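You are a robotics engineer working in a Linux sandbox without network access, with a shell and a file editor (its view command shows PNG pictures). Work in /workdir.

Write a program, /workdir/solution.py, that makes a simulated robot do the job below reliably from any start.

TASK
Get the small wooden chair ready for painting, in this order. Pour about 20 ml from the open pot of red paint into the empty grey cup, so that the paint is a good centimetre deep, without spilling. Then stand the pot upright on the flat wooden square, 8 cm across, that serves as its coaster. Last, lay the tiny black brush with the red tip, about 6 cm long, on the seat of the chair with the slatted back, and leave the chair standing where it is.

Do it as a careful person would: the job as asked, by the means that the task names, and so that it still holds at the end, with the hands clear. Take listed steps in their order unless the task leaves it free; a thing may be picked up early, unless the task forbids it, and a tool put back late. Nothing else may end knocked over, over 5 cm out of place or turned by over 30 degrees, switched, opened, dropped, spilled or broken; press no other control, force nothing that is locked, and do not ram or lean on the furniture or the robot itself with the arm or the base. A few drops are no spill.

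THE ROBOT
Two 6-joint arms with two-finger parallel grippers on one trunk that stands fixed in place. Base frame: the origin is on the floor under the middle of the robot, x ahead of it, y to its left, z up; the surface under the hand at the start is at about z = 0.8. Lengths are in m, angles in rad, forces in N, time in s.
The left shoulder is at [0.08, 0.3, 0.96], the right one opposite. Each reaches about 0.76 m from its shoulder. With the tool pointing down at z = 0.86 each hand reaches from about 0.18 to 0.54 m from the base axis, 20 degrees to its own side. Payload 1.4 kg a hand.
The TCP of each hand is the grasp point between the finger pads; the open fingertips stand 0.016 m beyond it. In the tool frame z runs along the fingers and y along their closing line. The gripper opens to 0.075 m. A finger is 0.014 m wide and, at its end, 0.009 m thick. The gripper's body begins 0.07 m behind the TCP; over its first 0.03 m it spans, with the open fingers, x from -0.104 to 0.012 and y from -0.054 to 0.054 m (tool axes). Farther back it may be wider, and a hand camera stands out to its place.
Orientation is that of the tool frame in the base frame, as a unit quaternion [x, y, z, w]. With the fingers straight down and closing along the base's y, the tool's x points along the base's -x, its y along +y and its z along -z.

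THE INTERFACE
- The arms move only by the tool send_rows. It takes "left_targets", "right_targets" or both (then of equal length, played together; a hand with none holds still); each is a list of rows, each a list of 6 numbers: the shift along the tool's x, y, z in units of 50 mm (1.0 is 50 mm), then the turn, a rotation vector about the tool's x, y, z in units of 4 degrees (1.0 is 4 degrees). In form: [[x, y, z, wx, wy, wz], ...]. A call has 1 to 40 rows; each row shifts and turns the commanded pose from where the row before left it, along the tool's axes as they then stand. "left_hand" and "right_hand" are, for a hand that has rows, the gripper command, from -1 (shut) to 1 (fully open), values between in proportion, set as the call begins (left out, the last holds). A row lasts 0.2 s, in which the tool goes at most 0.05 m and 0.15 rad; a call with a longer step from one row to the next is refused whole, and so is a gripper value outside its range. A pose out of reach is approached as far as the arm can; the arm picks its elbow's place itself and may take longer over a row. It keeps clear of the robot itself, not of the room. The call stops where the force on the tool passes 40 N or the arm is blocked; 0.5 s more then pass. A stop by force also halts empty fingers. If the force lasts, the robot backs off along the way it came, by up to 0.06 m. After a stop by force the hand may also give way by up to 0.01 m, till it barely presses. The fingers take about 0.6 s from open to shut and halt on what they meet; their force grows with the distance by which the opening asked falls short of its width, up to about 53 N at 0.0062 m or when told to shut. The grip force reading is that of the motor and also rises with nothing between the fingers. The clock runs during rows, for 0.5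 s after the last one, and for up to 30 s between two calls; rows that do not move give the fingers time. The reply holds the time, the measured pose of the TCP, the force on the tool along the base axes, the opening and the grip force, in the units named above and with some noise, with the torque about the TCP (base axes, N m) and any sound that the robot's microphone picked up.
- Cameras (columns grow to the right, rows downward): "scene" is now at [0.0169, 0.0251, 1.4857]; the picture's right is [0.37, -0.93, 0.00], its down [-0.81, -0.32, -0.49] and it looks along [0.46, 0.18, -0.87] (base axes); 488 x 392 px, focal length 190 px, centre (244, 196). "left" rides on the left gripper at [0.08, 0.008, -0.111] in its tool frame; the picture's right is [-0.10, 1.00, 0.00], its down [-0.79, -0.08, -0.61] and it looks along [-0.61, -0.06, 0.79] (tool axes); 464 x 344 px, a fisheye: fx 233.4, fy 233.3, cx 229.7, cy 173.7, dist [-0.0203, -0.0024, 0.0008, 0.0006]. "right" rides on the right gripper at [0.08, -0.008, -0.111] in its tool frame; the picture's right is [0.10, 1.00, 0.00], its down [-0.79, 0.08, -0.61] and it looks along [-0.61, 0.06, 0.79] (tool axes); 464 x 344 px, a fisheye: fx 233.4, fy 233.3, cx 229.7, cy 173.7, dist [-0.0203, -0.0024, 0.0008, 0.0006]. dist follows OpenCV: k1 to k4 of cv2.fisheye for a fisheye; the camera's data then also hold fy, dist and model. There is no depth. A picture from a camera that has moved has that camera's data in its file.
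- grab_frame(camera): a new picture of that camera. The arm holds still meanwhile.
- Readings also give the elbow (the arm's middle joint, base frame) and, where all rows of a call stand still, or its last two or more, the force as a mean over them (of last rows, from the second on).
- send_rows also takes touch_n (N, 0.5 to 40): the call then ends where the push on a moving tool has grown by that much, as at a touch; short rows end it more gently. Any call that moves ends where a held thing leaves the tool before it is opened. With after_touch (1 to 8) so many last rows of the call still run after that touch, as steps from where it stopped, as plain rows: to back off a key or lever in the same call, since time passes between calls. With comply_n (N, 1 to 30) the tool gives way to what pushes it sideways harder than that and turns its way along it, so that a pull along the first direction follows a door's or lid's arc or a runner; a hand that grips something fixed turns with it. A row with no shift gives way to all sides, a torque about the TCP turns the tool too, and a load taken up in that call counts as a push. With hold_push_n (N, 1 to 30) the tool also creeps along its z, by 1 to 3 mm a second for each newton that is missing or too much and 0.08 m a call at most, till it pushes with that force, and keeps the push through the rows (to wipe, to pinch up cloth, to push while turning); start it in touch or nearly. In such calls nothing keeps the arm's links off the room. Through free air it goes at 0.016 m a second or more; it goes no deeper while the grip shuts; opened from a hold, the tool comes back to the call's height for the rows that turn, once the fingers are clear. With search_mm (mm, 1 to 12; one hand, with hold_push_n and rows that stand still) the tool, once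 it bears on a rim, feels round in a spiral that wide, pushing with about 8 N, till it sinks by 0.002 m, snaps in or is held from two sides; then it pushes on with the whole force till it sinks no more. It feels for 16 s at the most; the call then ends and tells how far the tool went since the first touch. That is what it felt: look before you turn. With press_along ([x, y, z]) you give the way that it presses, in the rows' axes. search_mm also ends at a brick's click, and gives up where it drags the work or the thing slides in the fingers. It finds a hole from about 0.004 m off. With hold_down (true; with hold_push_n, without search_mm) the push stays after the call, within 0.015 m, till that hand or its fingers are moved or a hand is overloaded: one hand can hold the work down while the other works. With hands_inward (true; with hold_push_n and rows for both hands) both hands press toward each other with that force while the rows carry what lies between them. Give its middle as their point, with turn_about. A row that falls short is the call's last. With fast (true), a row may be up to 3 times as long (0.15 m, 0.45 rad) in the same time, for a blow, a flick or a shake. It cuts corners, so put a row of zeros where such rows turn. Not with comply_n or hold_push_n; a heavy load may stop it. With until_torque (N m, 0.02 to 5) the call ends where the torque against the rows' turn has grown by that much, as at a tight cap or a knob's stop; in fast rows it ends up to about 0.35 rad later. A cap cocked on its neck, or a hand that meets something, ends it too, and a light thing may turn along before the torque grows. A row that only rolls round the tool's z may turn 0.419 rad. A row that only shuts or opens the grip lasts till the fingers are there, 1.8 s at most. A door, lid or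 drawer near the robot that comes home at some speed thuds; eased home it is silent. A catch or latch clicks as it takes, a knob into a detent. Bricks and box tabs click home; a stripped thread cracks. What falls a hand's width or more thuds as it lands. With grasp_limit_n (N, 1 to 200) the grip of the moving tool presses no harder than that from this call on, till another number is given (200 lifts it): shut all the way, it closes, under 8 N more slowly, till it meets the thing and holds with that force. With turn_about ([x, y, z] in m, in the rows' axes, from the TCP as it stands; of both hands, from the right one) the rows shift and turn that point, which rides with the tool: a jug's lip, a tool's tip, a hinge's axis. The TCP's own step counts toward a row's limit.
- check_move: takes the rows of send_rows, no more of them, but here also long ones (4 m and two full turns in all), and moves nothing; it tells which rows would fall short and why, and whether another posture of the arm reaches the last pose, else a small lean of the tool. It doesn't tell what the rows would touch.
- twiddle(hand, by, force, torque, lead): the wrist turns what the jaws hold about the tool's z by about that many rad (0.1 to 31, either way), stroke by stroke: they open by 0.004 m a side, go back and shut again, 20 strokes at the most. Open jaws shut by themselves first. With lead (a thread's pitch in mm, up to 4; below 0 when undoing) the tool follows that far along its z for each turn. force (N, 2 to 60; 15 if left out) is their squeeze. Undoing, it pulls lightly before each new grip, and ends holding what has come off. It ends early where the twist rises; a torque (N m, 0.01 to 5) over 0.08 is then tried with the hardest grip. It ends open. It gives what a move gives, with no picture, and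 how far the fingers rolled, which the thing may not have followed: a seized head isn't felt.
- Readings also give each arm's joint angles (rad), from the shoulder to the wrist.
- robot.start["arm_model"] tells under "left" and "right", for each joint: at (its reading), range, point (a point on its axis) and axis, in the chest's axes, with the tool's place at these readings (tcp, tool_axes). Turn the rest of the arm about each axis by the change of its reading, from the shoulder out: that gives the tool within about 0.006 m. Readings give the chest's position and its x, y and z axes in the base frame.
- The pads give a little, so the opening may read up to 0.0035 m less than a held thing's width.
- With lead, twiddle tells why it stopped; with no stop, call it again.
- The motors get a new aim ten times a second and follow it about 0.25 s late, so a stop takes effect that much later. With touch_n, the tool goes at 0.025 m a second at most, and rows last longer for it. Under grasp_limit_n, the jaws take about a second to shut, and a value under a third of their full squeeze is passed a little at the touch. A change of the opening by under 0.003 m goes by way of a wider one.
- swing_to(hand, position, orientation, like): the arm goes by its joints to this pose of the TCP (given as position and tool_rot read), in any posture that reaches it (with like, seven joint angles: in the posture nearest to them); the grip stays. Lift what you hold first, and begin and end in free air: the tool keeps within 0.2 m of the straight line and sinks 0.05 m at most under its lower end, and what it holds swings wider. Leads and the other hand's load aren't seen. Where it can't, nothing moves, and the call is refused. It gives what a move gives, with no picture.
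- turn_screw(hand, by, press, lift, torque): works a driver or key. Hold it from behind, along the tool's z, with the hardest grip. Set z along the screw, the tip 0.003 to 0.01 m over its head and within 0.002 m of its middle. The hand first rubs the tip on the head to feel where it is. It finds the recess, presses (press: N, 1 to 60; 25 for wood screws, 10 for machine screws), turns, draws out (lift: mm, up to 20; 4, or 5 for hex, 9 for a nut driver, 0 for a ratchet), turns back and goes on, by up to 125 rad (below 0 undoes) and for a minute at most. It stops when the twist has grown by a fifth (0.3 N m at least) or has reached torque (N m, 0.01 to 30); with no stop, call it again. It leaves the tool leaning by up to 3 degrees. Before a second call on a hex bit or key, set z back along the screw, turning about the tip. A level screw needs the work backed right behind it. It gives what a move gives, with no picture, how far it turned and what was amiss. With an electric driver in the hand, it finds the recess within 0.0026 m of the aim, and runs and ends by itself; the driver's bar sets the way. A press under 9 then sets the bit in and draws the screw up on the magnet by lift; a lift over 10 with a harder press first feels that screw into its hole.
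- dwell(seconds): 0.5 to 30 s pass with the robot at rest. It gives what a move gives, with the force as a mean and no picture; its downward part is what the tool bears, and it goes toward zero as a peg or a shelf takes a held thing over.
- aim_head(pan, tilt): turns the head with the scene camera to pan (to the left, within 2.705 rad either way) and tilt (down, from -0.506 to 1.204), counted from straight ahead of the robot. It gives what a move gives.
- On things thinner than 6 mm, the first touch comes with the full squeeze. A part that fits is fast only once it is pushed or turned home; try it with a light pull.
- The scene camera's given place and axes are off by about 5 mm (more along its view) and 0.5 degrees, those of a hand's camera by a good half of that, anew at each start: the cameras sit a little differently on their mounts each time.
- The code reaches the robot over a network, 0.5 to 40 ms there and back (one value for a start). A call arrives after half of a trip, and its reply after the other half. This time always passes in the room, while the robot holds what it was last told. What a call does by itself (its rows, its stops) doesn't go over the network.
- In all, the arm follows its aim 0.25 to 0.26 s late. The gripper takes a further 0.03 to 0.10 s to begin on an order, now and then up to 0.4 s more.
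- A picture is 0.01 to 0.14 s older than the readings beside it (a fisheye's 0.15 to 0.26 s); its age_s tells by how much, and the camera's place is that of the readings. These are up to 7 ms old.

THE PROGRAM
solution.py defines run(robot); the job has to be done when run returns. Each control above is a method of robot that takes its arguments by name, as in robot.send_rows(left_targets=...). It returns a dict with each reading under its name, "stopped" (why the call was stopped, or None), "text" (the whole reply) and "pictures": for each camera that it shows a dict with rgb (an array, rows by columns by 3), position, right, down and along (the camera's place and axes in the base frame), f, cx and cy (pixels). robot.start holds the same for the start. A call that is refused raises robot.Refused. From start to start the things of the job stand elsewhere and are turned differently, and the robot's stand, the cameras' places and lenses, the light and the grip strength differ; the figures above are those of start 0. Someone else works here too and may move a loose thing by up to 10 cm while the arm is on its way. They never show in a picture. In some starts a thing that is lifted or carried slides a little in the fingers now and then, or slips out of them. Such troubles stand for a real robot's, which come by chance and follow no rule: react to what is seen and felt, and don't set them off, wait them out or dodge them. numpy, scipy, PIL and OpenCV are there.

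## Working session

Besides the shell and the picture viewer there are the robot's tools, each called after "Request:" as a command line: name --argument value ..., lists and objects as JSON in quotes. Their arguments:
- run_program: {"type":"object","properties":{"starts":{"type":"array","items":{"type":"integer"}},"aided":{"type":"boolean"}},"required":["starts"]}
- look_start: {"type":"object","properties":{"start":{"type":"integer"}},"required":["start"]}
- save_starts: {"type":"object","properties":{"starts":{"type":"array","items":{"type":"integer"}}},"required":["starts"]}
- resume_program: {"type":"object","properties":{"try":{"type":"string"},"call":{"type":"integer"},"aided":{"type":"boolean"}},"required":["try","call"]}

Start 0 reads:
time_s: 0.0
left_position: [0.3966, 0.2982, 0.8862]
left_tool_rot: [0.004, 1.0, -0.002, -0.001]
left_contact_force: [-0.7, -0.1, 0.5]
left_wrist_torque: [0.02, 0.02, 0.0]
left_gripper_width: 0.0752
left_grasp_force: 0.1
left_joint angles: [0.005, 0.464, 0.0, 1.625, 1.052, 1.567, -0.005]
left_elbow: [0.1977, 0.3005, 1.1943]
right_position: [0.4002, -0.2998, 0.8861]
right_tool_rot: [-0.005, 1.0, -0.003, 0.007]
right_contact_force: [0.1, -0.4, 0.1]
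right_wrist_torque: [-0.02, -0.02, 0.04]
right_gripper_width: 0.0749
right_grasp_force: 0.0
right_joint angles: [0.003, 0.463, 0.0, 1.625, 1.038, 1.576, -0.005]
right_elbow: [0.1958, -0.3005, 1.1958]
chest position: [0.0002, 0.0, 0.96]
chest axes: [[1.0, 0.0, 0.0], [0.0, 1.0, 0.0], [0.0, 0.0, 1.0]]
head pan, tilt: [0.379, 1.058]
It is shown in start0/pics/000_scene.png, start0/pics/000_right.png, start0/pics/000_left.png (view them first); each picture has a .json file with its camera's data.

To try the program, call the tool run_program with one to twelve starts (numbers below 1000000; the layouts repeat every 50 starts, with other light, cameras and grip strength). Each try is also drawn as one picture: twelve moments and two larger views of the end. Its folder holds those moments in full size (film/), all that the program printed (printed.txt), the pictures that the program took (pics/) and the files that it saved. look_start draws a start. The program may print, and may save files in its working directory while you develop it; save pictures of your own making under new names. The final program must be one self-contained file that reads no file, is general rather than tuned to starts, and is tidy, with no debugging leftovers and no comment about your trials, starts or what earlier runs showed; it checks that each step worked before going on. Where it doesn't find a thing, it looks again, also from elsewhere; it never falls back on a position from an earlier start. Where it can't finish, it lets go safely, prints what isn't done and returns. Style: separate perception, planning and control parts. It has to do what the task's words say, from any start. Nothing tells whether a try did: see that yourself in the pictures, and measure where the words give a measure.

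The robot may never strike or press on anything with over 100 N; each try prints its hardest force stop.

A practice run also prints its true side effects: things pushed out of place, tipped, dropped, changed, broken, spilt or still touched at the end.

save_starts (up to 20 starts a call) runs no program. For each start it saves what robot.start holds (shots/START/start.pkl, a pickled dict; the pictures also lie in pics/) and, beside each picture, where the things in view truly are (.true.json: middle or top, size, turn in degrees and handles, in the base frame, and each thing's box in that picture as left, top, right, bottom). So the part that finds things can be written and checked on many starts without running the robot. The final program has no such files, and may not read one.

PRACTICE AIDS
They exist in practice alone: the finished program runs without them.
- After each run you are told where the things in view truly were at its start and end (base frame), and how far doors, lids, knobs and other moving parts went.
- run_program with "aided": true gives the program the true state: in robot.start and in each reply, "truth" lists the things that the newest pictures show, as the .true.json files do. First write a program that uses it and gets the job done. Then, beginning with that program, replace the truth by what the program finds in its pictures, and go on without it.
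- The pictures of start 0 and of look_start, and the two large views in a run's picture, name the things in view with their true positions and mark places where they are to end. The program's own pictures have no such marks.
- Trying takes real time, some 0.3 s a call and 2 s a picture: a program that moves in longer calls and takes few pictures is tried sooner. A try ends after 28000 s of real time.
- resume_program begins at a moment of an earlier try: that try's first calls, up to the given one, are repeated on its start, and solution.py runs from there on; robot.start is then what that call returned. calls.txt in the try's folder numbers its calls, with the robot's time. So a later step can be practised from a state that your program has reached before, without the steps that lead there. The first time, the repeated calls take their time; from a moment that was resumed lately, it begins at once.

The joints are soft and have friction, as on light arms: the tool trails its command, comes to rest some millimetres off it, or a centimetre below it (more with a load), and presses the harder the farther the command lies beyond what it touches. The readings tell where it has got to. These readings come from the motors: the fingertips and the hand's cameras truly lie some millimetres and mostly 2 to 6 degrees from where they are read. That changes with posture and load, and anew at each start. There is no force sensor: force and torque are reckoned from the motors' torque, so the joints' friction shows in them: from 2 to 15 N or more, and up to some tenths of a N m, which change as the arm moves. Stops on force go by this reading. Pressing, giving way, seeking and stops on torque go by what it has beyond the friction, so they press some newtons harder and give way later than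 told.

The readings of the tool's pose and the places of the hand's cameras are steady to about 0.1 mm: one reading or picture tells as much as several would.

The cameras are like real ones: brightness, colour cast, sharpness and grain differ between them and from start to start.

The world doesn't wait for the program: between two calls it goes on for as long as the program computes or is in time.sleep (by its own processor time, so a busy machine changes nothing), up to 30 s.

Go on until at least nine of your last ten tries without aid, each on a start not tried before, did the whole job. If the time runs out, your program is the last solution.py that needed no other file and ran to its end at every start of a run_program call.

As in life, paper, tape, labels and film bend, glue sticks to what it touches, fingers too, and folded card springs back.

```bash
cd /workdir; ls -laR . | head -60; cat start0/pics/*.json; nproc; free -g; python3 -c "import numpy, scipy, cv2, PIL; print(numpy.__version__, scipy.__version__, cv2.__version__, PIL.__version__)"; python3 --version; pip list 2>/dev/null
```

```text
.:
total 16
drwxr-xr-x  4 agent agent 4096 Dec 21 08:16 .
drwxr-xr-x 22 root  root  4096 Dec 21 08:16 ..
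drwxr-xr-x  2 agent agent 4096 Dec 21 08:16 pics
drwxr-xr-x  3 agent agent 4096 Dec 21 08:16 start0

./pics:
total 8
drwxr-xr-x 2 agent agent 4096 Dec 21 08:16 .
drwxr-xr-x 4 agent agent 4096 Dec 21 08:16 ..

./start0:
total 12
drwxr-xr-x 3 agent agent 4096 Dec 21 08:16 .
drwxr-xr-x 4 agent agent 4096 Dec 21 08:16 ..
drwxr-xr-x 2 agent agent 4096 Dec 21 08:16 pics

./start0/pics:
total 724
drwxr-xr-x 2 agent agent   4096 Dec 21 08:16 .
drwxr-xr-x 3 agent agent   4096 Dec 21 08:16 ..
-rw-r--r-- 1 agent agent    274 Jan  1  1970 000_left.json
-rw-r--r-- 1 agent agent 211651 Jan  1  1970 000_left.png
-rw-r--r-- 1 agent agent    276 Jan  1  1970 000_right.json
-rw-r--r-- 1 agent agent 219004 Jan  1  1970 000_right.png
-rw-r--r-- 1 agent agent    197 Jan  1  1970 000_scene.json
-rw-r--r-- 1 agent agent 285693 Jan  1  1970 000_scene.png
{"position": [0.3173, 0.308, 0.9984], "right": [0.1078, 0.9941, -0.0023], "down": [0.7871, -0.084, 0.6112], "along": [0.6074, -0.0678, -0.7914], "f": 233.4, "cx": 229.7, "cy": 173.7, "fy": 233.3, "dist": [-0.0203, -0.0024, 0.0008, 0.0006], "model": "fisheye", "age_s": 0.21}{"position": [0.3184, -0.308, 0.9967], "right": [-0.1058, 0.9943, -0.0058], "down": [0.7773, 0.0864, 0.6231], "along": [0.6201, 0.0613, -0.7821], "f": 233.4, "cx": 229.7, "cy": 173.7, "fy": 233.3, "dist": [-0.0203, -0.0024, 0.0008, 0.0006], "model": "fisheye", "age_s": 0.187}{"position": [0.0169, 0.0251, 1.4857], "right": [0.3704, -0.9289, 0.0], "down": [-0.8092, -0.3227, -0.491], "along": [0.4561, 0.1819, -0.8711], "f": 189.6, "cx": 244.0, "cy": 196.0, "age_s": 0.036}2
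               total        used        free      shared  buff/cache   available
Mem:               3           0           3           0           0           3
Swap:              0           0           0
2.3.5 1.16.1 4.12.0 12.3.0
Python 3.13.15
```

View /workdir/start0/pics/000_scene.png

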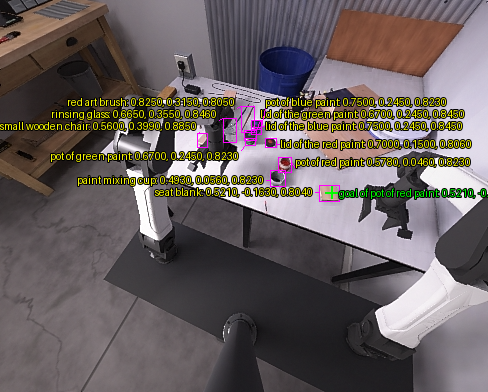

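View /workdir/start0/pics/000_right.png

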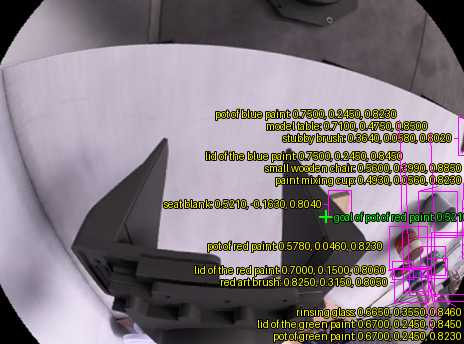

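View /workdir/start0/pics/000_left.png

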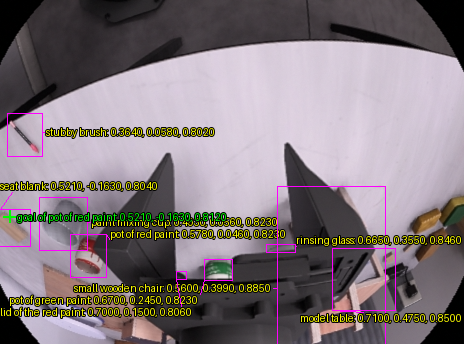

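Request:
save_starts --starts '[0,1,2,3,4,5,6,7,8,9,10,11,12,13,14,15,16,17,18,19]'

```text
shots/0: start.pkl, pics/000_scene.true.json, pics/000_right.true.json, pics/000_left.true.json
shots/1: start.pkl, pics/000_scene.true.json, pics/000_right.true.json, pics/000_left.true.json
shots/2: start.pkl, pics/000_scene.true.json, pics/000_right.true.json, pics/000_left.true.json
shots/3: start.pkl, pics/000_scene.true.json, pics/000_right.true.json, pics/000_left.true.json
shots/4: start.pkl, pics/000_scene.true.json, pics/000_right.true.json, pics/000_left.true.json
shots/5: start.pkl, pics/000_scene.true.json, pics/000_right.true.json, pics/000_left.true.json
shots/6: start.pkl, pics/000_scene.true.json, pics/000_right.true.json, pics/000_left.true.json
shots/7: start.pkl, pics/000_scene.true.json, pics/000_right.true.json, pics/000_left.true.json
shots/8: start.pkl, pics/000_scene.true.json, pics/000_right.true.json, pics/000_left.true.json
shots/9: start.pkl, pics/000_scene.true.json, pics/000_right.true.json, pics/000_left.true.json
shots/10: start.pkl, pics/000_scene.true.json, pics/000_right.true.json, pics/000_left.true.json
shots/11: start.pkl, pics/000_scene.true.json, pics/000_right.true.json, pics/000_left.true.json
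shots/12: start.pkl, pics/000_scene.true.json, pics/000_right.true.json, pics/000_left.true.json
shots/13: start.pkl, pics/000_scene.true.json, pics/000_right.true.json, pics/000_left.true.json
shots/14: start.pkl, pics/000_scene.true.json, pics/000_right.true.json, pics/000_left.true.json
shots/15: start.pkl, pics/000_scene.true.json, pics/000_right.true.json, pics/000_left.true.json
shots/16: start.pkl, pics/000_scene.true.json, pics/000_right.true.json, pics/000_left.true.json
shots/17: start.pkl, pics/000_scene.true.json, pics/000_right.true.json, pics/000_left.true.json
shots/18: start.pkl, pics/000_scene.true.json, pics/000_right.true.json, pics/000_left.true.json
shots/19: start.pkl, pics/000_scene.true.json, pics/000_right.true.json, pics/000_left.true.json
```

```bash
cd /workdir; ls shots/0 shots/0/pics; cat shots/0/pics/*.true.json | head -150; python3 -c "
import pickle
s=pickle.load(open('shots/0/start.pkl','rb'))
for k,v in s.items():
    if k=='pictures':
        for c,p in v.items():
            print(c,{kk:(vv.shape if kk=='rgb' else vv) for kk,vv in p.items()})
    else: print(k,repr(v))
"
```

```text
shots/0:
pics
start.pkl

shots/0/pics:
000_left.json
000_left.png
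000_left.true.json
000_right.json
000_right.png
000_right.true.json
000_scene.json
000_scene.png
000_scene.true.json
{"time_s": 0.0, "things": [{"name": "pot of red paint", "centre": [0.578, 0.046, 0.823], "size": [0.048, 0.048, 0.047], "yaw": -86.0, "tilt": 0, "foot_top_z": [0.8, 0.847], "box": [70, 234, 106, 277]}, {"name": "paint mixing cup", "centre": [0.493, 0.056, 0.823], "size": [0.061, 0.059, 0.046], "yaw": 173.0, "tilt": 0, "foot_top_z": [0.8, 0.846], "box": [39, 197, 87, 250]}, {"name": "seat blank", "centre": [0.521, -0.163, 0.804], "size": [0.07, 0.068, 0.009], "yaw": 19.0, "tilt": 0, "foot_top_z": [0.8, 0.809], "box": [-6, 209, 30, 246]}, {"name": "stubby brush", "centre": [0.364, 0.058, 0.802], "size": [0.058, 0.005, 0.005], "yaw": 25.0, "tilt": 1, "foot_top_z": [0.8, 0.805], "box": [7, 113, 42, 156]}, {"name": "small wooden chair", "centre": [0.56, 0.399, 0.885], "size": [0.072, 0.09, 0.17], "yaw": 83.0, "tilt": 0, "foot_top_z": [0.8, 0.969], "box": [277, 186, 385, 348]}, {"name": "rinsing glass", "centre": [0.665, 0.355, 0.846], "size": [0.08, 0.078, 0.092], "yaw": 180.0, "tilt": 0, "foot_top_z": [0.8, 0.892], "box": [266, 244, 295, 252]}, {"name": "lid of the green paint", "centre": [0.67, 0.245, 0.845], "size": [0.052, 0.051, 0.012], "yaw": 180.0, "tilt": 0, "foot_top_z": [0.839, 0.85]}, {"name": "pot of green paint", "centre": [0.67, 0.245, 0.823], "size": [0.048, 0.048, 0.047], "yaw": 180.0, "tilt": 0, "foot_top_z": [0.8, 0.847], "box": [204, 259, 232, 280]}, {"name": "lid of the red paint", "centre": [0.7, 0.15, 0.806], "size": [0.052, 0.051, 0.012], "yaw": -180.0, "tilt": 0, "foot_top_z": [0.8, 0.811], "box": [176, 271, 186, 279]}, {"name": "lid of the blue paint", "centre": [0.75, 0.245, 0.845], "size": [0.052, 0.051, 0.012], "yaw": 180.0, "tilt":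 0, "foot_top_z": [0.839, 0.85]}, {"name": "model table", "centre": [0.71, 0.475, 0.85], "size": [0.118, 0.082, 0.101], "yaw": 172.0, "tilt": 0, "foot_top_z": [0.8, 0.901], "box": [332, 248, 395, 310]}, {"name": "pot of blue paint", "centre": [0.75, 0.245, 0.823], "size": [0.048, 0.048, 0.047], "yaw": 180.0, "tilt": 0, "foot_top_z": [0.8, 0.847]}, {"name": "red art brush", "centre": [0.825, 0.315, 0.805], "size": [0.225, 0.009, 0.01], "yaw": 3.0, "tilt": 0, "foot_top_z": [0.8, 0.81]}]}{"time_s": 0.0, "things": [{"name": "pot of red paint", "centre": [0.578, 0.046, 0.823], "size": [0.048, 0.048, 0.047], "yaw": -86.0, "tilt": 0, "foot_top_z": [0.8, 0.847], "box": [389, 226, 427, 269]}, {"name": "paint mixing cup", "centre": [0.493, 0.056, 0.823], "size": [0.061, 0.059, 0.046], "yaw": 173.0, "tilt": 0, "foot_top_z": [0.8, 0.846], "box": [418, 191, 457, 237]}, {"name": "seat blank", "centre": [0.521, -0.163, 0.804], "size": [0.07, 0.068, 0.009], "yaw": 19.0, "tilt": 0, "foot_top_z": [0.8, 0.809], "box": [328, 190, 351, 217]}, {"name": "stubby brush", "centre": [0.364, 0.058, 0.802], "size": [0.058, 0.005, 0.005], "yaw": 25.0, "tilt": 1, "foot_top_z": [0.8, 0.805], "box": [458, 117, 472, 155]}, {"name": "small wooden chair", "centre": [0.56, 0.399, 0.885], "size": [0.072, 0.09, 0.17], "yaw": 83.0, "tilt": 0, "foot_top_z": [0.8, 0.969], "box": [462, 208, 486, 258]}, {"name": "rinsing glass", "centre": [0.665, 0.355, 0.846], "size": [0.08, 0.078, 0.092], "yaw": 180.0, "tilt": 0, "foot_top_z": [0.8, 0.892], "box": [431, 232, 480, 294]}, {"name": "lid of the green paint", "centre": [0.67, 0.245, 0.845], "size": [0.052, 0.051, 0.012], "yaw": 180.0, "tilt": 0, "foot_top_z": [0.839, 0.85], "box": [427, 258, 447, 278]}, {"name": "pot of green paint", "centre": [0.67, 0.245, 0.823], "size":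 [0.048, 0.048, 0.047], "yaw": 180.0, "tilt": 0, "foot_top_z": [0.8, 0.847], "box": [420, 246, 445, 275]}, {"name": "lid of the red paint", "centre": [0.7, 0.15, 0.806], "size": [0.052, 0.051, 0.012], "yaw": -180.0, "tilt": 0, "foot_top_z": [0.8, 0.811], "box": [392, 261, 413, 279]}, {"name": "lid of the blue paint", "centre": [0.75, 0.245, 0.845], "size": [0.052, 0.051, 0.012], "yaw": 180.0, "tilt": 0, "foot_top_z": [0.839, 0.85], "box": [409, 277, 428, 295]}, {"name": "model table", "centre": [0.71, 0.475, 0.85], "size": [0.118, 0.082, 0.101], "yaw": 172.0, "tilt": 0, "foot_top_z": [0.8, 0.901], "box": [434, 235, 482, 301]}, {"name": "pot of blue paint", "centre": [0.75, 0.245, 0.823], "size": [0.048, 0.048, 0.047], "yaw": 180.0, "tilt": 0, "foot_top_z": [0.8, 0.847], "box": [403, 266, 428, 291]}, {"name": "red art brush", "centre": [0.825, 0.315, 0.805], "size": [0.225, 0.009, 0.01], "yaw": 3.0, "tilt": 0, "foot_top_z": [0.8, 0.81], "box": [394, 268, 428, 302]}]}{"time_s": 0.0, "things": [{"name": "pot of red paint", "centre": [0.578, 0.046, 0.823], "size": [0.048, 0.048, 0.047], "yaw": -86.0, "tilt": 0, "foot_top_z": [0.8, 0.847], "box": [278, 157, 291, 172]}, {"name": "paint mixing cup", "centre": [0.493, 0.056, 0.823], "size": [0.061, 0.059, 0.046], "yaw": 173.0, "tilt": 0, "foot_top_z": [0.8, 0.846], "box": [270, 170, 285, 186]}, {"name": "seat blank", "centre": [0.521, -0.163, 0.804], "size": [0.07, 0.068, 0.009], "yaw": 19.0, "tilt": 0, "foot_top_z": [0.8, 0.809], "box": [319, 185, 339, 201]}, {"name": "stubby brush", "centre": [0.364, 0.058, 0.802], "size": [0.058, 0.005, 0.005], "yaw": 25.0, "tilt": 1, "foot_top_z": [0.8, 0.805]}, {"name": "small wooden chair", "centre": [0.56, 0.399, 0.885], "size": [0.072, 0.09, 0.17], "yaw": 83.0, "tilt": 0, "foot_top_z": [0.8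, 0.969], "box": [197, 133, 207, 147]}, {"name": "rinsing glass", "centre": [0.665, 0.355, 0.846], "size": [0.08, 0.078, 0.092], "yaw": 180.0, "tilt": 0, "foot_top_z": [0.8, 0.892], "box": [223, 118, 236, 142]}, {"name": "lid of the green paint", "centre": [0.67, 0.245, 0.845], "size": [0.052, 0.051, 0.012], "yaw": 180.0, "tilt": 0, "foot_top_z": [0.839, 0.85], "box": [244, 130, 256, 140]}, {"name": "pot of green paint", "centre": [0.67, 0.245, 0.823], "size": [0.048, 0.048, 0.047], "yaw": 180.0, "tilt": 0, "foot_top_z": [0.8, 0.847], "box": [245, 138, 255, 145]}, {"name": "lid of the red paint", "centre": [0.7, 0.15, 0.806], "size": [0.052, 0.051, 0.012], "yaw": -180.0, "tilt": 0, "foot_top_z": [0.8, 0.811], "box": [265, 138, 276, 147]}, {"name": "lid of the blue paint", "centre": [0.75, 0.245, 0.845], "size": [0.052, 0.051, 0.012], "yaw": 180.0, "tilt": 0, "foot_top_z": [0.839, 0.85], "box": [251, 120, 261, 129]}, {"name": "model table", "centre": [0.71, 0.475, 0.85], "size": [0.118, 0.082, 0.101], "yaw": 172.0, "tilt": 0, "foot_top_z": [0.8, 0.901]}, {"name": "pot of blue paint", "centre": [0.75, 0.245, 0.823], "size": [0.048, 0.048, 0.047], "yaw": 180.0, "tilt": 0, "foot_top_z": [0.8, 0.847], "box": [251, 127, 261, 134]}, {"name": "red art brush", "centre": [0.825, 0.315, 0.805], "size": [0.225, 0.009, 0.01], "yaw": 3.0, "tilt": 0, "foot_top_z": [0.8, 0.81], "box": [241, 106, 254, 132]}]}stopped None
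text 'time_s: 0.0\nleft_position: [0.3966, 0.2982, 0.8862]\nleft_tool_rot: [0.004, 1.0, -0.002, -0.001]\nleft_contact_force: [-0.7, -0.1, 0.5]\nleft_wrist_torque: [0.02, 0.02, 0.0]\nleft_gripper_width: 0.0752\nleft_grasp_force: 0.1\nleft_joint angles: [0.005, 0.464, 0.0, 1.625, 1.052, 1.567, -0.005]\nleft_elbow: [0.1977, 0.3005, 1.1943]\nright_position: [0.4002, -0.2998, 0.8861]\nright_tool_rot: [-0.005, 1.0, -0.003, 0.007]\nright_contact_force: [0.1, -0.4, 0.1]\nright_wrist_torque: [-0.02, -0.02, 0.04]\nright_gripper_width: 0.0749\nright_grasp_force: 0.0\nright_joint angles: [0.003, 0.463, 0.0, 1.625, 1.038, 1.576, -0.005]\nright_elbow: [0.1958, -0.3005, 1.1958]\nchest position: [0.0002, 0.0, 0.96]\nchest axes: [[1.0, 0.0, 0.0], [0.0, 1.0, 0.0], [0.0, 0.0, 1.0]]\nhead pan, tilt: [0.379, 1.058]'
time_s 0.0
left_position [0.3966, 0.2982, 0.8862]
left_tool_rot [0.004, 1.0, -0.002, -0.001]
left_contact_force [-0.7, -0.1, 0.5]
left_wrist_torque [0.02, 0.02, 0.0]
left_gripper_width 0.0752
left_grasp_force 0.1
left_joint angles [0.005, 0.464, 0.0, 1.625, 1.052, 1.567, -0.005]
left_elbow [0.1977, 0.3005, 1.1943]
right_position [0.4002, -0.2998, 0.8861]
right_tool_rot [-0.005, 1.0, -0.003, 0.007]
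right_contact_force [0.1, -0.4, 0.1]
right_wrist_torque [-0.02, -0.02, 0.04]
right_gripper_width 0.0749
right_grasp_force 0.0
right_joint angles [0.003, 0.463, 0.0, 1.625, 1.038, 1.576, -0.005]
right_elbow [0.1958, -0.3005, 1.1958]
chest position [0.0002, 0.0, 0.96]
chest axes [[1.0, 0.0, 0.0], [0.0, 1.0, 0.0], [0.0, 0.0, 1.0]]
head pan, tilt [0.379, 1.058]
scene {'position': array([0.0169, 0.0251, 1.4857]), 'right': array([ 0.3704, -0.9289,  0.    ]), 'down': array([-0.8092, -0.3227, -0.491 ]), 'along': array([ 0.4561,  0.1819, -0.8711]), 'f': 189.6, 'cx': 244.0, 'cy': 196.0, 'age_s': 0.036, 'rgb': (392, 488, 3)}
right {'position': array([ 0.3184, -0.308 ,  0.9967]), 'right': array([-0.1058,  0.9943, -0.0058]), 'down': array([0.7773, 0.0864, 0.6231]), 'along': array([ 0.6201,  0.0613, -0.7821]), 'f': 233.4, 'cx': 229.7, 'cy': 173.7, 'fy': 233.3, 'dist': array([-0.0203, -0.0024,  0.0008,  0.0006]), 'model': 'fisheye', 'age_s': 0.187, 'rgb': (344, 464, 3)}
left {'position': array([0.3173, 0.308 , 0.9984]), 'right': array([ 0.1078,  0.9941, -0.0023]), 'down': array([ 0.7871, -0.084 ,  0.6112]), 'along': array([ 0.6074, -0.0678, -0.7914]), 'f': 233.4, 'cx': 229.7, 'cy': 173.7, 'fy': 233.3, 'dist': array([-0.0203, -0.0024,  0.0008,  0.0006]), 'model': 'fisheye', 'age_s': 0.21, 'rgb': (344, 464, 3)}
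arm_model {'left': {'at': [0.00454, 0.46496, 0.0, 1.62508, 1.05278, 1.56765, -0.00436], 'range': [[-2.58309, 3.01942], [-1.53589, 2.05949], [0.0, 0.0], [0.03491, 3.05433], [-1.53589, 1.53589], [0.03491, 3.10669], [-2.05949, 2.05949]], 'point': [[0.06, 0.3, -0.0409], [0.08, 0.2999, 0.0], [0.08, 0.2999, 0.0], [0.1984, 0.2993, 0.236], [0.4409, 0.2982, 0.1665], [0.4803, 0.2981, 0.0925], [0.4407, 0.2982, 0.0572]], 'axis': [[0.0, 0.0, -1.0], [0.0046, 1.0, 0.0], [0.0, 0.0, 0.0], [0.0046, 1.0, 0.0], [0.0046, 1.0, 0.0], [1.0, -0.0046, -0.0013], [0.0013, 0.0031, 1.0]], 'slides': [False, False, False, False, False, False, False], 'tcp': [0.3966, 0.2981, -0.0737], 'tool_axes': [[-1.0, 0.009, 0.0012], [0.009, 1.0, -0.0031], [-0.0013, -0.0031, -1.0]]}, 'right': {'at': [0.00401, 0.46321, 0.0, 1.62508, 1.03882, 1.57621, -0.00576], 'range': [[-2.58309, 3.01942], [-1.53589, 2.05949], [0.0, 0.0], [0.03491, 3.05433], [-1.53589, 1.53589], [0.03491, 3.10669], [-2.05949, 2.05949]], 'point': [[0.06, -0.3, -0.0409], [0.08, -0.2999, 0.0], [0.08, -0.2999, 0.0], [0.198, -0.2994, 0.2362], [0.4406, -0.2985, 0.1671], [0.4811, -0.2983, 0.0937], [0.4421, -0.2987, 0.0578]], 'axis': [[0.0, 0.0, 1.0], [-0.004, 1.0, 0.0], [0.0, 0.0, 0.0], [-0.004, 1.0, 0.0], [-0.004, 1.0, 0.0], [-0.9999, -0.004, -0.0145], [0.0146, -0.0054, -0.9999]], 'slides': [False, False, False, False, False, False, False], 'tcp': [0.4001, -0.2998, -0.0738], 'tool_axes': [[-0.9998, -0.0097, -0.0145], [-0.0096, 0.9999, -0.0056], [0.0146, -0.0054, -0.9999]]}}
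```

```bash
cd /workdir; cat > tools.py <<'E'
import pickle, json, numpy as np, cv2, glob
from PIL import Image
def load(s): return pickle.load(open(f'shots/{s}/start.pkl','rb'))
def truth(s):
    d={}
    for f in sorted(glob.glob(f'shots/{s}/pics/*.true.json')):
        for t in json.load(open(f))['things']: d[t['name']]=t
    return d
def sheet(ims,cols,path,scale=1,labels=None):
    h=max(i.shape[0] for i in ims); w=max(i.shape[1] for i in ims)
    rows=(len(ims)+cols-1)//cols
    o=np.zeros((rows*h,cols*w,3),np.uint8)
    for k,i in enumerate(ims):
        i=i.copy()
        if labels is not None: cv2.putText(i,str(labels[k]),(4,16),0,0.5,(255,255,0),1)
        o[k//cols*h:k//cols*h+i.shape[0],k%cols*w:k%cols*w+i.shape[1]]=i
    if scale!=1: o=cv2.resize(o,None,fx=scale,fy=scale,interpolation=cv2.INTER_CUBIC if scale>1 else cv2.INTER_AREA)
    Image.fromarray(o).save(path)
E
python3 -c "
from tools import *
for s in range(20):
    d=truth(s); st=load(s)
    print('---',s,st['left_position'],st['right_position'],st['chest position'],st['head pan, tilt'],st['pictures']['scene']['position'],st['pictures']['scene']['f'])
    for n in ['pot of red paint','paint mixing cup','seat blank','stubby brush','small wooden chair']:
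        if n in d: t=d[n]; print('  ',n,t['centre'],t['size'],t['yaw'])
        else: print('  ',n,None)
    print('    ',[(n,t['centre'][:2]) for n,t in d.items() if n not in ['pot of red paint','paint mixing cup','seat blank','stubby brush','small wooden chair'] and not n.startswith('lid of the g') and not n.startswith('lid of the b')])
sheet([load(s)['pictures']['scene']['rgb'] for s in range(12)],4,'pics/a.png',labels=list(range(12)))
"
```

```text
--- 0 [0.3966, 0.2982, 0.8862] [0.4002, -0.2998, 0.8861] [0.0002, 0.0, 0.96] [0.379, 1.058] [0.0169 0.0251 1.4857] 189.6
   pot of red paint [0.578, 0.046, 0.823] [0.048, 0.048, 0.047] -86.0
   paint mixing cup [0.493, 0.056, 0.823] [0.061, 0.059, 0.046] 173.0
   seat blank [0.521, -0.163, 0.804] [0.07, 0.068, 0.009] 19.0
   stubby brush [0.364, 0.058, 0.802] [0.058, 0.005, 0.005] 25.0
   small wooden chair [0.56, 0.399, 0.885] [0.072, 0.09, 0.17] 83.0
     [('rinsing glass', [0.665, 0.355]), ('pot of green paint', [0.67, 0.245]), ('lid of the red paint', [0.7, 0.15]), ('model table', [0.71, 0.475]), ('pot of blue paint', [0.75, 0.245]), ('red art brush', [0.825, 0.315])]
--- 1 [0.398, 0.2993, 0.8849] [0.3968, -0.3023, 0.8843] [0.0, 0.0, 0.9601] [-0.215, 1.016] [ 0.0229 -0.015   1.4887] 201.3
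   pot of red paint [0.571, -0.218, 0.823] [0.048, 0.048, 0.047] -3.0
   paint mixing cup [0.466, 0.088, 0.823] [0.061, 0.059, 0.046] -106.0
   seat blank [0.636, -0.124, 0.804] [0.07, 0.068, 0.009] 45.0
   stubby brush [0.61, 0.081, 0.802] [0.058, 0.005, 0.005] 15.0
   small wooden chair [0.579, 0.17, 0.885] [0.072, 0.09, 0.17] 34.0
     [('rinsing glass', [0.715, 0.305]), ('pot of green paint', [0.72, 0.195]), ('model table', [0.76, 0.425]), ('lid of the red paint', [0.75, 0.1]), ('pot of blue paint', [0.8, 0.195])]
--- 2 [0.3978, 0.3031, 0.8866] [0.3949, -0.303, 0.8849] [0.0001, -0.0, 0.96] [0.223, 0.824] [0.0339 0.0181 1.5034] 189.6
   pot of red paint [0.403, -0.118, 0.823] [0.048, 0.048, 0.047] 170.0
   paint mixing cup [0.439, 0.0, 0.823] [0.061, 0.059, 0.046] 91.0
   seat blank [0.664, -0.064, 0.804] [0.07, 0.068, 0.009] -99.0
   stubby brush [0.401, 0.135, 0.802] [0.058, 0.005, 0.005] -106.0
   small wooden chair [0.523, 0.38, 0.885] [0.072, 0.09, 0.17] 31.0
     [('rinsing glass', [0.665, 0.355]), ('pot of green paint', [0.67, 0.245]), ('lid of the red paint', [0.7, 0.15]), ('model table', [0.71, 0.475]), ('pot of blue paint', [0.75, 0.245]), ('red art brush', [0.825, 0.315])]
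--- 3 [0.3974, 0.2972, 0.8851] [0.3961, -0.3018, 0.8844] [0.0002, 0.0, 0.9602] [0.354, 0.942] [0.0246 0.0261 1.494 ] 182.3
   pot of red paint [0.633, 0.085, 0.823] [0.048, 0.048, 0.047] 52.0
   paint mixing cup [0.45, 0.106, 0.823] [0.061, 0.059, 0.046] 30.0
   seat blank [0.597, -0.171, 0.804] [0.07, 0.068, 0.009] -36.0
   stubby brush [0.436, 0.247, 0.802] [0.058, 0.005, 0.005] -180.0
   small wooden chair [0.611, 0.241, 0.885] [0.072, 0.09, 0.17] -160.0
     [('pot of green paint', [0.72, 0.295]), ('rinsing glass', [0.715, 0.405]), ('lid of the red paint', [0.75, 0.2]), ('pot of blue paint', [0.8, 0.295]), ('model table', [0.76, 0.525])]
--- 4 [0.3939, 0.3015, 0.8925] [0.3968, -0.3006, 0.8843] [-0.0, -0.0001, 0.96] [0.01, 0.77] [3.8500e-02 1.0000e-03 1.5078e+00] 198.4
   pot of red paint [0.533, -0.147, 0.823] [0.048, 0.048, 0.047] -164.0
   paint mixing cup [0.443, 0.012, 0.823] [0.061, 0.059, 0.046] 1.0
   seat blank [0.687, -0.023, 0.804] [0.07, 0.068, 0.009] -39.0
   stubby brush [0.475, 0.167, 0.802] [0.058, 0.005, 0.005] -126.0
   small wooden chair [0.565, 0.254, 0.885] [0.072, 0.09, 0.17] -73.0
     [('rinsing glass', [0.665, 0.355]), ('pot of green paint', [0.67, 0.245]), ('lid of the red paint', [0.7, 0.15]), ('model table', [0.71, 0.475]), ('pot of blue paint', [0.75, 0.245])]
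--- 5 [0.3074, 0.3003, 0.8854] [0.3976, -0.3017, 0.8844] [0.0001, 0.0, 0.9598] [0.089, 1.141] [0.0154 0.0054 1.4804] 185.9
   pot of red paint [0.546, -0.139, 0.823] [0.048, 0.048, 0.047] -136.0
   paint mixing cup [0.454, 0.065, 0.823] [0.061, 0.059, 0.046] 1.0
   seat blank [0.676, -0.161, 0.804] [0.07, 0.068, 0.009] 63.0
   stubby brush [0.36, -0.06, 0.802] [0.058, 0.005, 0.005] -105.0
   small wooden chair [0.406, 0.192, 0.885] [0.072, 0.09, 0.17] 107.0
     [('rinsing glass', [0.665, 0.255]), ('pot of green paint', [0.67, 0.145]), ('model table', [0.71, 0.375])]
--- 6 [0.3058, 0.3022, 0.8847] [0.3982, -0.2974, 0.8843] [-0.0, -0.0001, 0.9601] [0.148, 1.049] [0.0215 0.0101 1.4863] 194.2
   pot of red paint [0.435, 0.036, 0.823] [0.048, 0.048, 0.047] -107.0
   paint mixing cup [0.565, 0.128, 0.823] [0.061, 0.059, 0.046] -64.0
   seat blank [0.604, -0.043, 0.804] [0.07, 0.068, 0.009] 67.0
   stubby brush [0.358, 0.095, 0.802] [0.058, 0.005, 0.005] -134.0
   small wooden chair [0.438, 0.276, 0.885] [0.072, 0.09, 0.17] 160.0
     [('rinsing glass', [0.665, 0.355]), ('pot of green paint', [0.67, 0.245]), ('lid of the red paint', [0.7, 0.15]), ('model table', [0.71, 0.475])]
--- 7 [0.3963, 0.301, 0.8853] [0.3972, -0.3007, 0.8849] [-0.0001, -0.0001, 0.9602] [0.148, 0.705] [0.0405 0.013  1.5135] 222.7
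   pot of red paint [0.601, -0.025, 0.823] [0.048, 0.048, 0.047] -24.0
   paint mixing cup [0.592, 0.065, 0.823] [0.061, 0.059, 0.046] -178.0
   seat blank [0.593, -0.138, 0.804] [0.07, 0.068, 0.009] -169.0
   stubby brush [0.505, 0.098, 0.802] [0.058, 0.005, 0.005] -160.0
   small wooden chair [0.531, 0.431, 0.885] [0.072, 0.09, 0.17] -28.0
     [('pot of green paint', [0.72, 0.295]), ('rinsing glass', [0.715, 0.405]), ('lid of the red paint', [0.75, 0.2]), ('pot of blue paint', [0.8, 0.295]), ('model table', [0.76, 0.525])]
--- 8 [0.308, 0.2979, 0.8849] [0.3984, -0.3006, 0.8845] [0.0001, -0.0001, 0.96] [0.401, 1.04] [0.0174 0.0269 1.4869] 206.5
   pot of red paint [0.418, -0.129, 0.823] [0.048, 0.048, 0.047] 80.0
   paint mixing cup [0.46, 0.05, 0.823] [0.061, 0.059, 0.046] -53.0
   seat blank [0.67, -0.078, 0.804] [0.07, 0.068, 0.009] -92.0
   stubby brush [0.4, 0.229, 0.802] [0.058, 0.005, 0.005] -18.0
   small wooden chair [0.475, 0.388, 0.885] [0.072, 0.09, 0.17] 44.0
     [('rinsing glass', [0.665, 0.355]), ('pot of green paint', [0.67, 0.245]), ('lid of the red paint', [0.7, 0.15]), ('model table', [0.71, 0.475]), ('pot of blue paint', [0.75, 0.245])]
--- 9 [0.4957, 0.2984, 0.8836] [0.3946, -0.3001, 0.8842] [0.0001, 0.0002, 0.9599] [0.166, 1.08] [0.0192 0.0109 1.4842] 215.4
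   pot of red paint [0.495, -0.195, 0.823] [0.048, 0.048, 0.047] 8.0
   paint mixing cup [0.394, 0.037, 0.823] [0.061, 0.059, 0.046] 65.0
   seat blank [0.636, -0.061, 0.804] [0.07, 0.068, 0.009] 171.0
   stubby brush [0.577, 0.118, 0.802] [0.058, 0.005, 0.005] -135.0
   small wooden chair [0.426, 0.195, 0.885] [0.072, 0.09, 0.17] -118.0
     [('rinsing glass', [0.665, 0.305]), ('pot of green paint', [0.67, 0.195]), ('model table', [0.71, 0.425]), ('pot of blue paint', [0.75, 0.195]), ('lid of the red paint', [0.7, 0.1]), ('red art brush', [0.825, 0.265]), ('blue art brush', [0.83, 0.305]), ('beeswax block', [0.675, 0.64]), ('model stool', [0.88, 0.39])]
--- 10 [0.4987, 0.2972, 0.8886] [0.3973, -0.2992, 0.8844] [-0.0001, -0.0001, 0.9601] [-0.003, 1.031] [ 2.3500e-02 -2.0000e-04  1.4876e+00] 182.4
   pot of red paint [0.453, -0.169, 0.823] [0.048, 0.048, 0.047] 44.0
   paint mixing cup [0.601, 0.014, 0.823] [0.061, 0.059, 0.046] 120.0
   seat blank [0.575, -0.281, 0.804] [0.07, 0.068, 0.009] -126.0
   stubby brush [0.482, 0.133, 0.802] [0.058, 0.005, 0.005] -117.0
   small wooden chair [0.43, 0.326, 0.885] [0.072, 0.09, 0.17] -32.0
     [('rinsing glass', [0.665, 0.305]), ('pot of green paint', [0.67, 0.195]), ('model table', [0.71, 0.425]), ('pot of blue paint', [0.75, 0.195]), ('lid of the red paint', [0.7, 0.1]), ('red art brush', [0.825, 0.265]), ('blue art brush', [0.83, 0.305]), ('beeswax block', [0.675, 0.64]), ('model stool', [0.88, 0.39])]
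--- 11 [0.3072, 0.3006, 0.8852] [0.3983, -0.3033, 0.8843] [-0.0001, -0.0001, 0.9596] [0.166, 1.103] [0.0176 0.0106 1.4827] 203.6
   pot of red paint [0.51, -0.076, 0.823] [0.048, 0.048, 0.047] 52.0
   paint mixing cup [0.44, 0.015, 0.823] [0.061, 0.059, 0.046] -53.0
   seat blank [0.49, -0.223, 0.804] [0.07, 0.068, 0.009] 129.0
   stubby brush None
   small wooden chair [0.448, 0.338, 0.885] [0.072, 0.09, 0.17] 119.0
     [('rinsing glass', [0.665, 0.305]), ('pot of green paint', [0.67, 0.195]), ('model table', [0.71, 0.425]), ('lid of the red paint', [0.7, 0.1])]
--- 12 [0.3975, 0.3009, 0.8857] [0.3984, -0.303, 0.8844] [0.0, -0.0001, 0.96] [0.099, 0.846] [0.0343 0.008  1.5015] 191.4
   pot of red paint [0.633, -0.021, 0.823] [0.048, 0.048, 0.047] -120.0
   paint mixing cup [0.46, -0.007, 0.823] [0.061, 0.059, 0.046] -167.0
   seat blank [0.567, -0.256, 0.804] [0.07, 0.068, 0.009] -148.0
   stubby brush [0.61, 0.112, 0.802] [0.058, 0.005, 0.005] 28.0
   small wooden chair [0.544, 0.333, 0.885] [0.072, 0.09, 0.17] 111.0
     [('rinsing glass', [0.715, 0.305]), ('pot of green paint', [0.72, 0.195]), ('model table', [0.76, 0.425]), ('lid of the red paint', [0.75, 0.1]), ('pot of blue paint', [0.8, 0.195])]
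--- 13 [0.397, 0.3003, 0.8923] [0.4011, -0.3025, 0.8886] [-0.0001, -0.0001, 0.9601] [0.063, 0.852] [0.0343 0.005  1.5011] 191.9
   pot of red paint [0.453, -0.091, 0.823] [0.048, 0.048, 0.047] -33.0
   paint mixing cup [0.576, -0.003, 0.823] [0.061, 0.059, 0.046] -65.0
   seat blank [0.567, -0.215, 0.804] [0.07, 0.068, 0.009] 6.0
   stubby brush [0.428, 0.171, 0.802] [0.058, 0.005, 0.005] 172.0
   small wooden chair [0.509, 0.312, 0.885] [0.072, 0.09, 0.17] 89.0
     [('rinsing glass', [0.715, 0.305]), ('pot of green paint', [0.72, 0.195]), ('model table', [0.76, 0.425]), ('lid of the red paint', [0.75, 0.1]), ('pot of blue paint', [0.8, 0.195])]
--- 14 [0.3978, 0.301, 0.8848] [0.3978, -0.3027, 0.8845] [-0.0, -0.0, 0.9601] [-0.01, 0.901] [ 3.1700e-02 -9.0000e-04  1.4973e+00] 184.4
   pot of red paint [0.495, -0.119, 0.823] [0.048, 0.048, 0.047] 135.0
   paint mixing cup [0.639, 0.091, 0.823] [0.061, 0.059, 0.046] 57.0
   seat blank [0.686, -0.279, 0.804] [0.07, 0.068, 0.009] 140.0
   stubby brush [0.518, 0.136, 0.802] [0.058, 0.005, 0.005] 106.0
   small wooden chair [0.629, 0.213, 0.885] [0.072, 0.09, 0.17] 10.0
     [('rinsing glass', [0.715, 0.355]), ('pot of green paint', [0.72, 0.245]), ('lid of the red paint', [0.75, 0.15]), ('model table', [0.76, 0.475]), ('pot of blue paint', [0.8, 0.245])]
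--- 15 [0.3975, 0.2991, 0.8854] [0.3978, -0.3007, 0.8847] [0.0001, 0.0001, 0.96] [0.098, 1.037] [0.0227 0.0067 1.4871] 212.1
   pot of red paint [0.513, -0.057, 0.823] [0.048, 0.048, 0.047] -37.0
   paint mixing cup [0.48, 0.037, 0.823] [0.061, 0.059, 0.046] 89.0
   seat blank [0.725, 0.008, 0.804] [0.07, 0.068, 0.009] -33.0
   stubby brush [0.531, 0.184, 0.802] [0.058, 0.005, 0.005] -91.0
   small wooden chair [0.538, 0.43, 0.885] [0.072, 0.09, 0.17] 137.0
     [('pot of green paint', [0.72, 0.295]), ('rinsing glass', [0.715, 0.405]), ('lid of the red paint', [0.75, 0.2]), ('pot of blue paint', [0.8, 0.295]), ('model table', [0.76, 0.525])]
--- 16 [0.4983, 0.2992, 0.8861] [0.3969, -0.2995, 0.8846] [0.0002, -0.0001, 0.96] [0.11, 1.089] [0.0191 0.0071 1.4837] 206.4
   pot of red paint [0.432, -0.087, 0.823] [0.048, 0.048, 0.047] 6.0
   paint mixing cup [0.556, -0.021, 0.823] [0.061, 0.059, 0.046] -55.0
   seat blank [0.538, -0.187, 0.804] [0.07, 0.068, 0.009] 61.0
   stubby brush [0.424, -0.003, 0.802] [0.058, 0.005, 0.005] -62.0
   small wooden chair [0.409, 0.211, 0.885] [0.072, 0.09, 0.17] 179.0
     [('rinsing glass', [0.665, 0.305]), ('pot of green paint', [0.67, 0.195]), ('model table', [0.71, 0.425]), ('pot of blue paint', [0.75, 0.195]), ('lid of the red paint', [0.7, 0.1]), ('red art brush', [0.825, 0.265]), ('blue art brush', [0.83, 0.305]), ('beeswax block', [0.675, 0.64]), ('model stool', [0.88, 0.39])]
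--- 17 [0.3072, 0.2977, 0.8852] [0.3975, -0.2995, 0.8844] [0.0001, -0.0001, 0.96] [0.094, 0.915] [0.0305 0.0072 1.4962] 229.7
   pot of red paint [0.54, -0.147, 0.823] [0.048, 0.048, 0.047] 134.0
   paint mixing cup [0.646, 0.031, 0.823] [0.061, 0.059, 0.046] 160.0
   seat blank [0.595, -0.301, 0.804] [0.07, 0.068, 0.009] -62.0
   stubby brush [0.429, 0.052, 0.802] [0.058, 0.005, 0.005] -36.0
   small wooden chair [0.526, 0.257, 0.885] [0.072, 0.09, 0.17] -49.0
     [('rinsing glass', [0.715, 0.305]), ('pot of green paint', [0.72, 0.195])]
--- 18 [0.3978, 0.3026, 0.8848] [0.3967, -0.3005, 0.8842] [0.0, 0.0001, 0.96] [0.04, 0.841] [0.0349 0.0033 1.5019] 235.8
   pot of red paint [0.568, -0.108, 0.823] [0.048, 0.048, 0.047] -56.0
   paint mixing cup [0.55, 0.128, 0.823] [0.061, 0.059, 0.046] -81.0
   seat blank [0.638, -0.21, 0.804] [0.07, 0.068, 0.009] 0.0
   stubby brush [0.412, 0.008, 0.802] [0.058, 0.005, 0.005] -38.0
   small wooden chair [0.527, 0.285, 0.885] [0.072, 0.09, 0.17] 84.0
     [('rinsing glass', [0.715, 0.305]), ('pot of green paint', [0.72, 0.195]), ('model table', [0.76, 0.425]), ('lid of the red paint', [0.75, 0.1]), ('pot of blue paint', [0.8, 0.195])]
--- 19 [0.4971, 0.3024, 0.8864] [0.3939, -0.3, 0.8846] [0.0, 0.0, 0.96] [0.058, 1.049] [0.0221 0.004  1.4863] 202.7
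   pot of red paint [0.546, -0.081, 0.823] [0.048, 0.048, 0.047] 70.0
   paint mixing cup [0.477, 0.004, 0.823] [0.061, 0.059, 0.046] -25.0
   seat blank [0.532, -0.293, 0.804] [0.07, 0.068, 0.009] -114.0
   stubby brush [0.302, 0.18, 0.802] [0.058, 0.005, 0.005] 80.0
   small wooden chair [0.401, 0.22, 0.885] [0.072, 0.09, 0.17] -127.0
     [('rinsing glass', [0.615, 0.305]), ('pot of green paint', [0.62, 0.195]), ('model table', [0.66, 0.425]), ('pot of blue paint', [0.7, 0.195]), ('lid of the red paint', [0.65, 0.1]), ('red art brush', [0.775, 0.265]), ('blue art brush', [0.78, 0.305]), ('model stool', [0.83, 0.39]), ('beeswax block', [0.625, 0.64])]
```

View /workdir/pics/a.png

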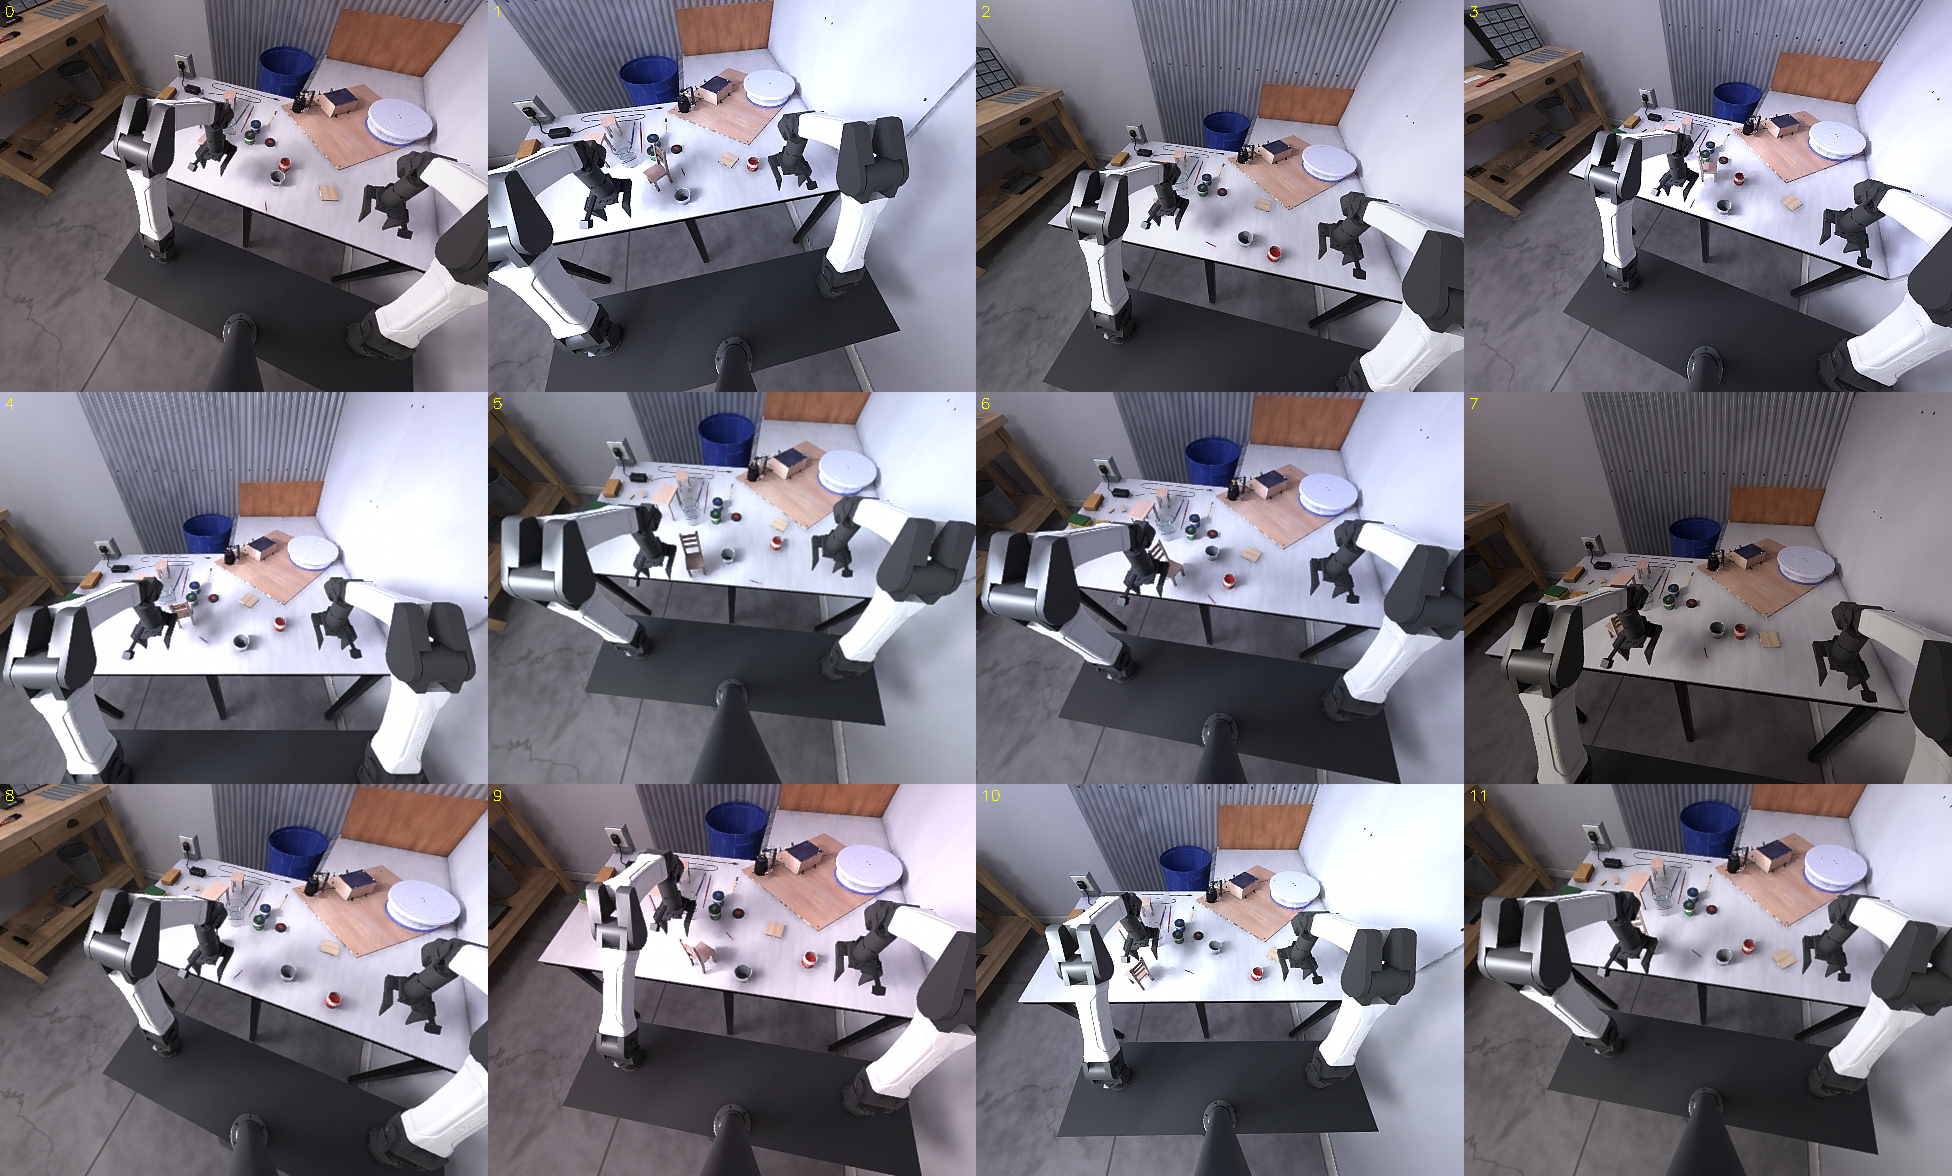

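```bash
cd /workdir; python3 -c "
from tools import *
sheet([load(s)['pictures']['scene']['rgb'][60:240,90:400] for s in [5,9]],1,'pics/a.png',scale=4)
sheet([load(s)['pictures']['left']['rgb'] for s in [2,5,6,8,9,10,11,16,19]],3,'pics/b.png',scale=1.3,labels=[2,5,6,8,9,10,11,16,19])
"
```

```text
(no output)
```

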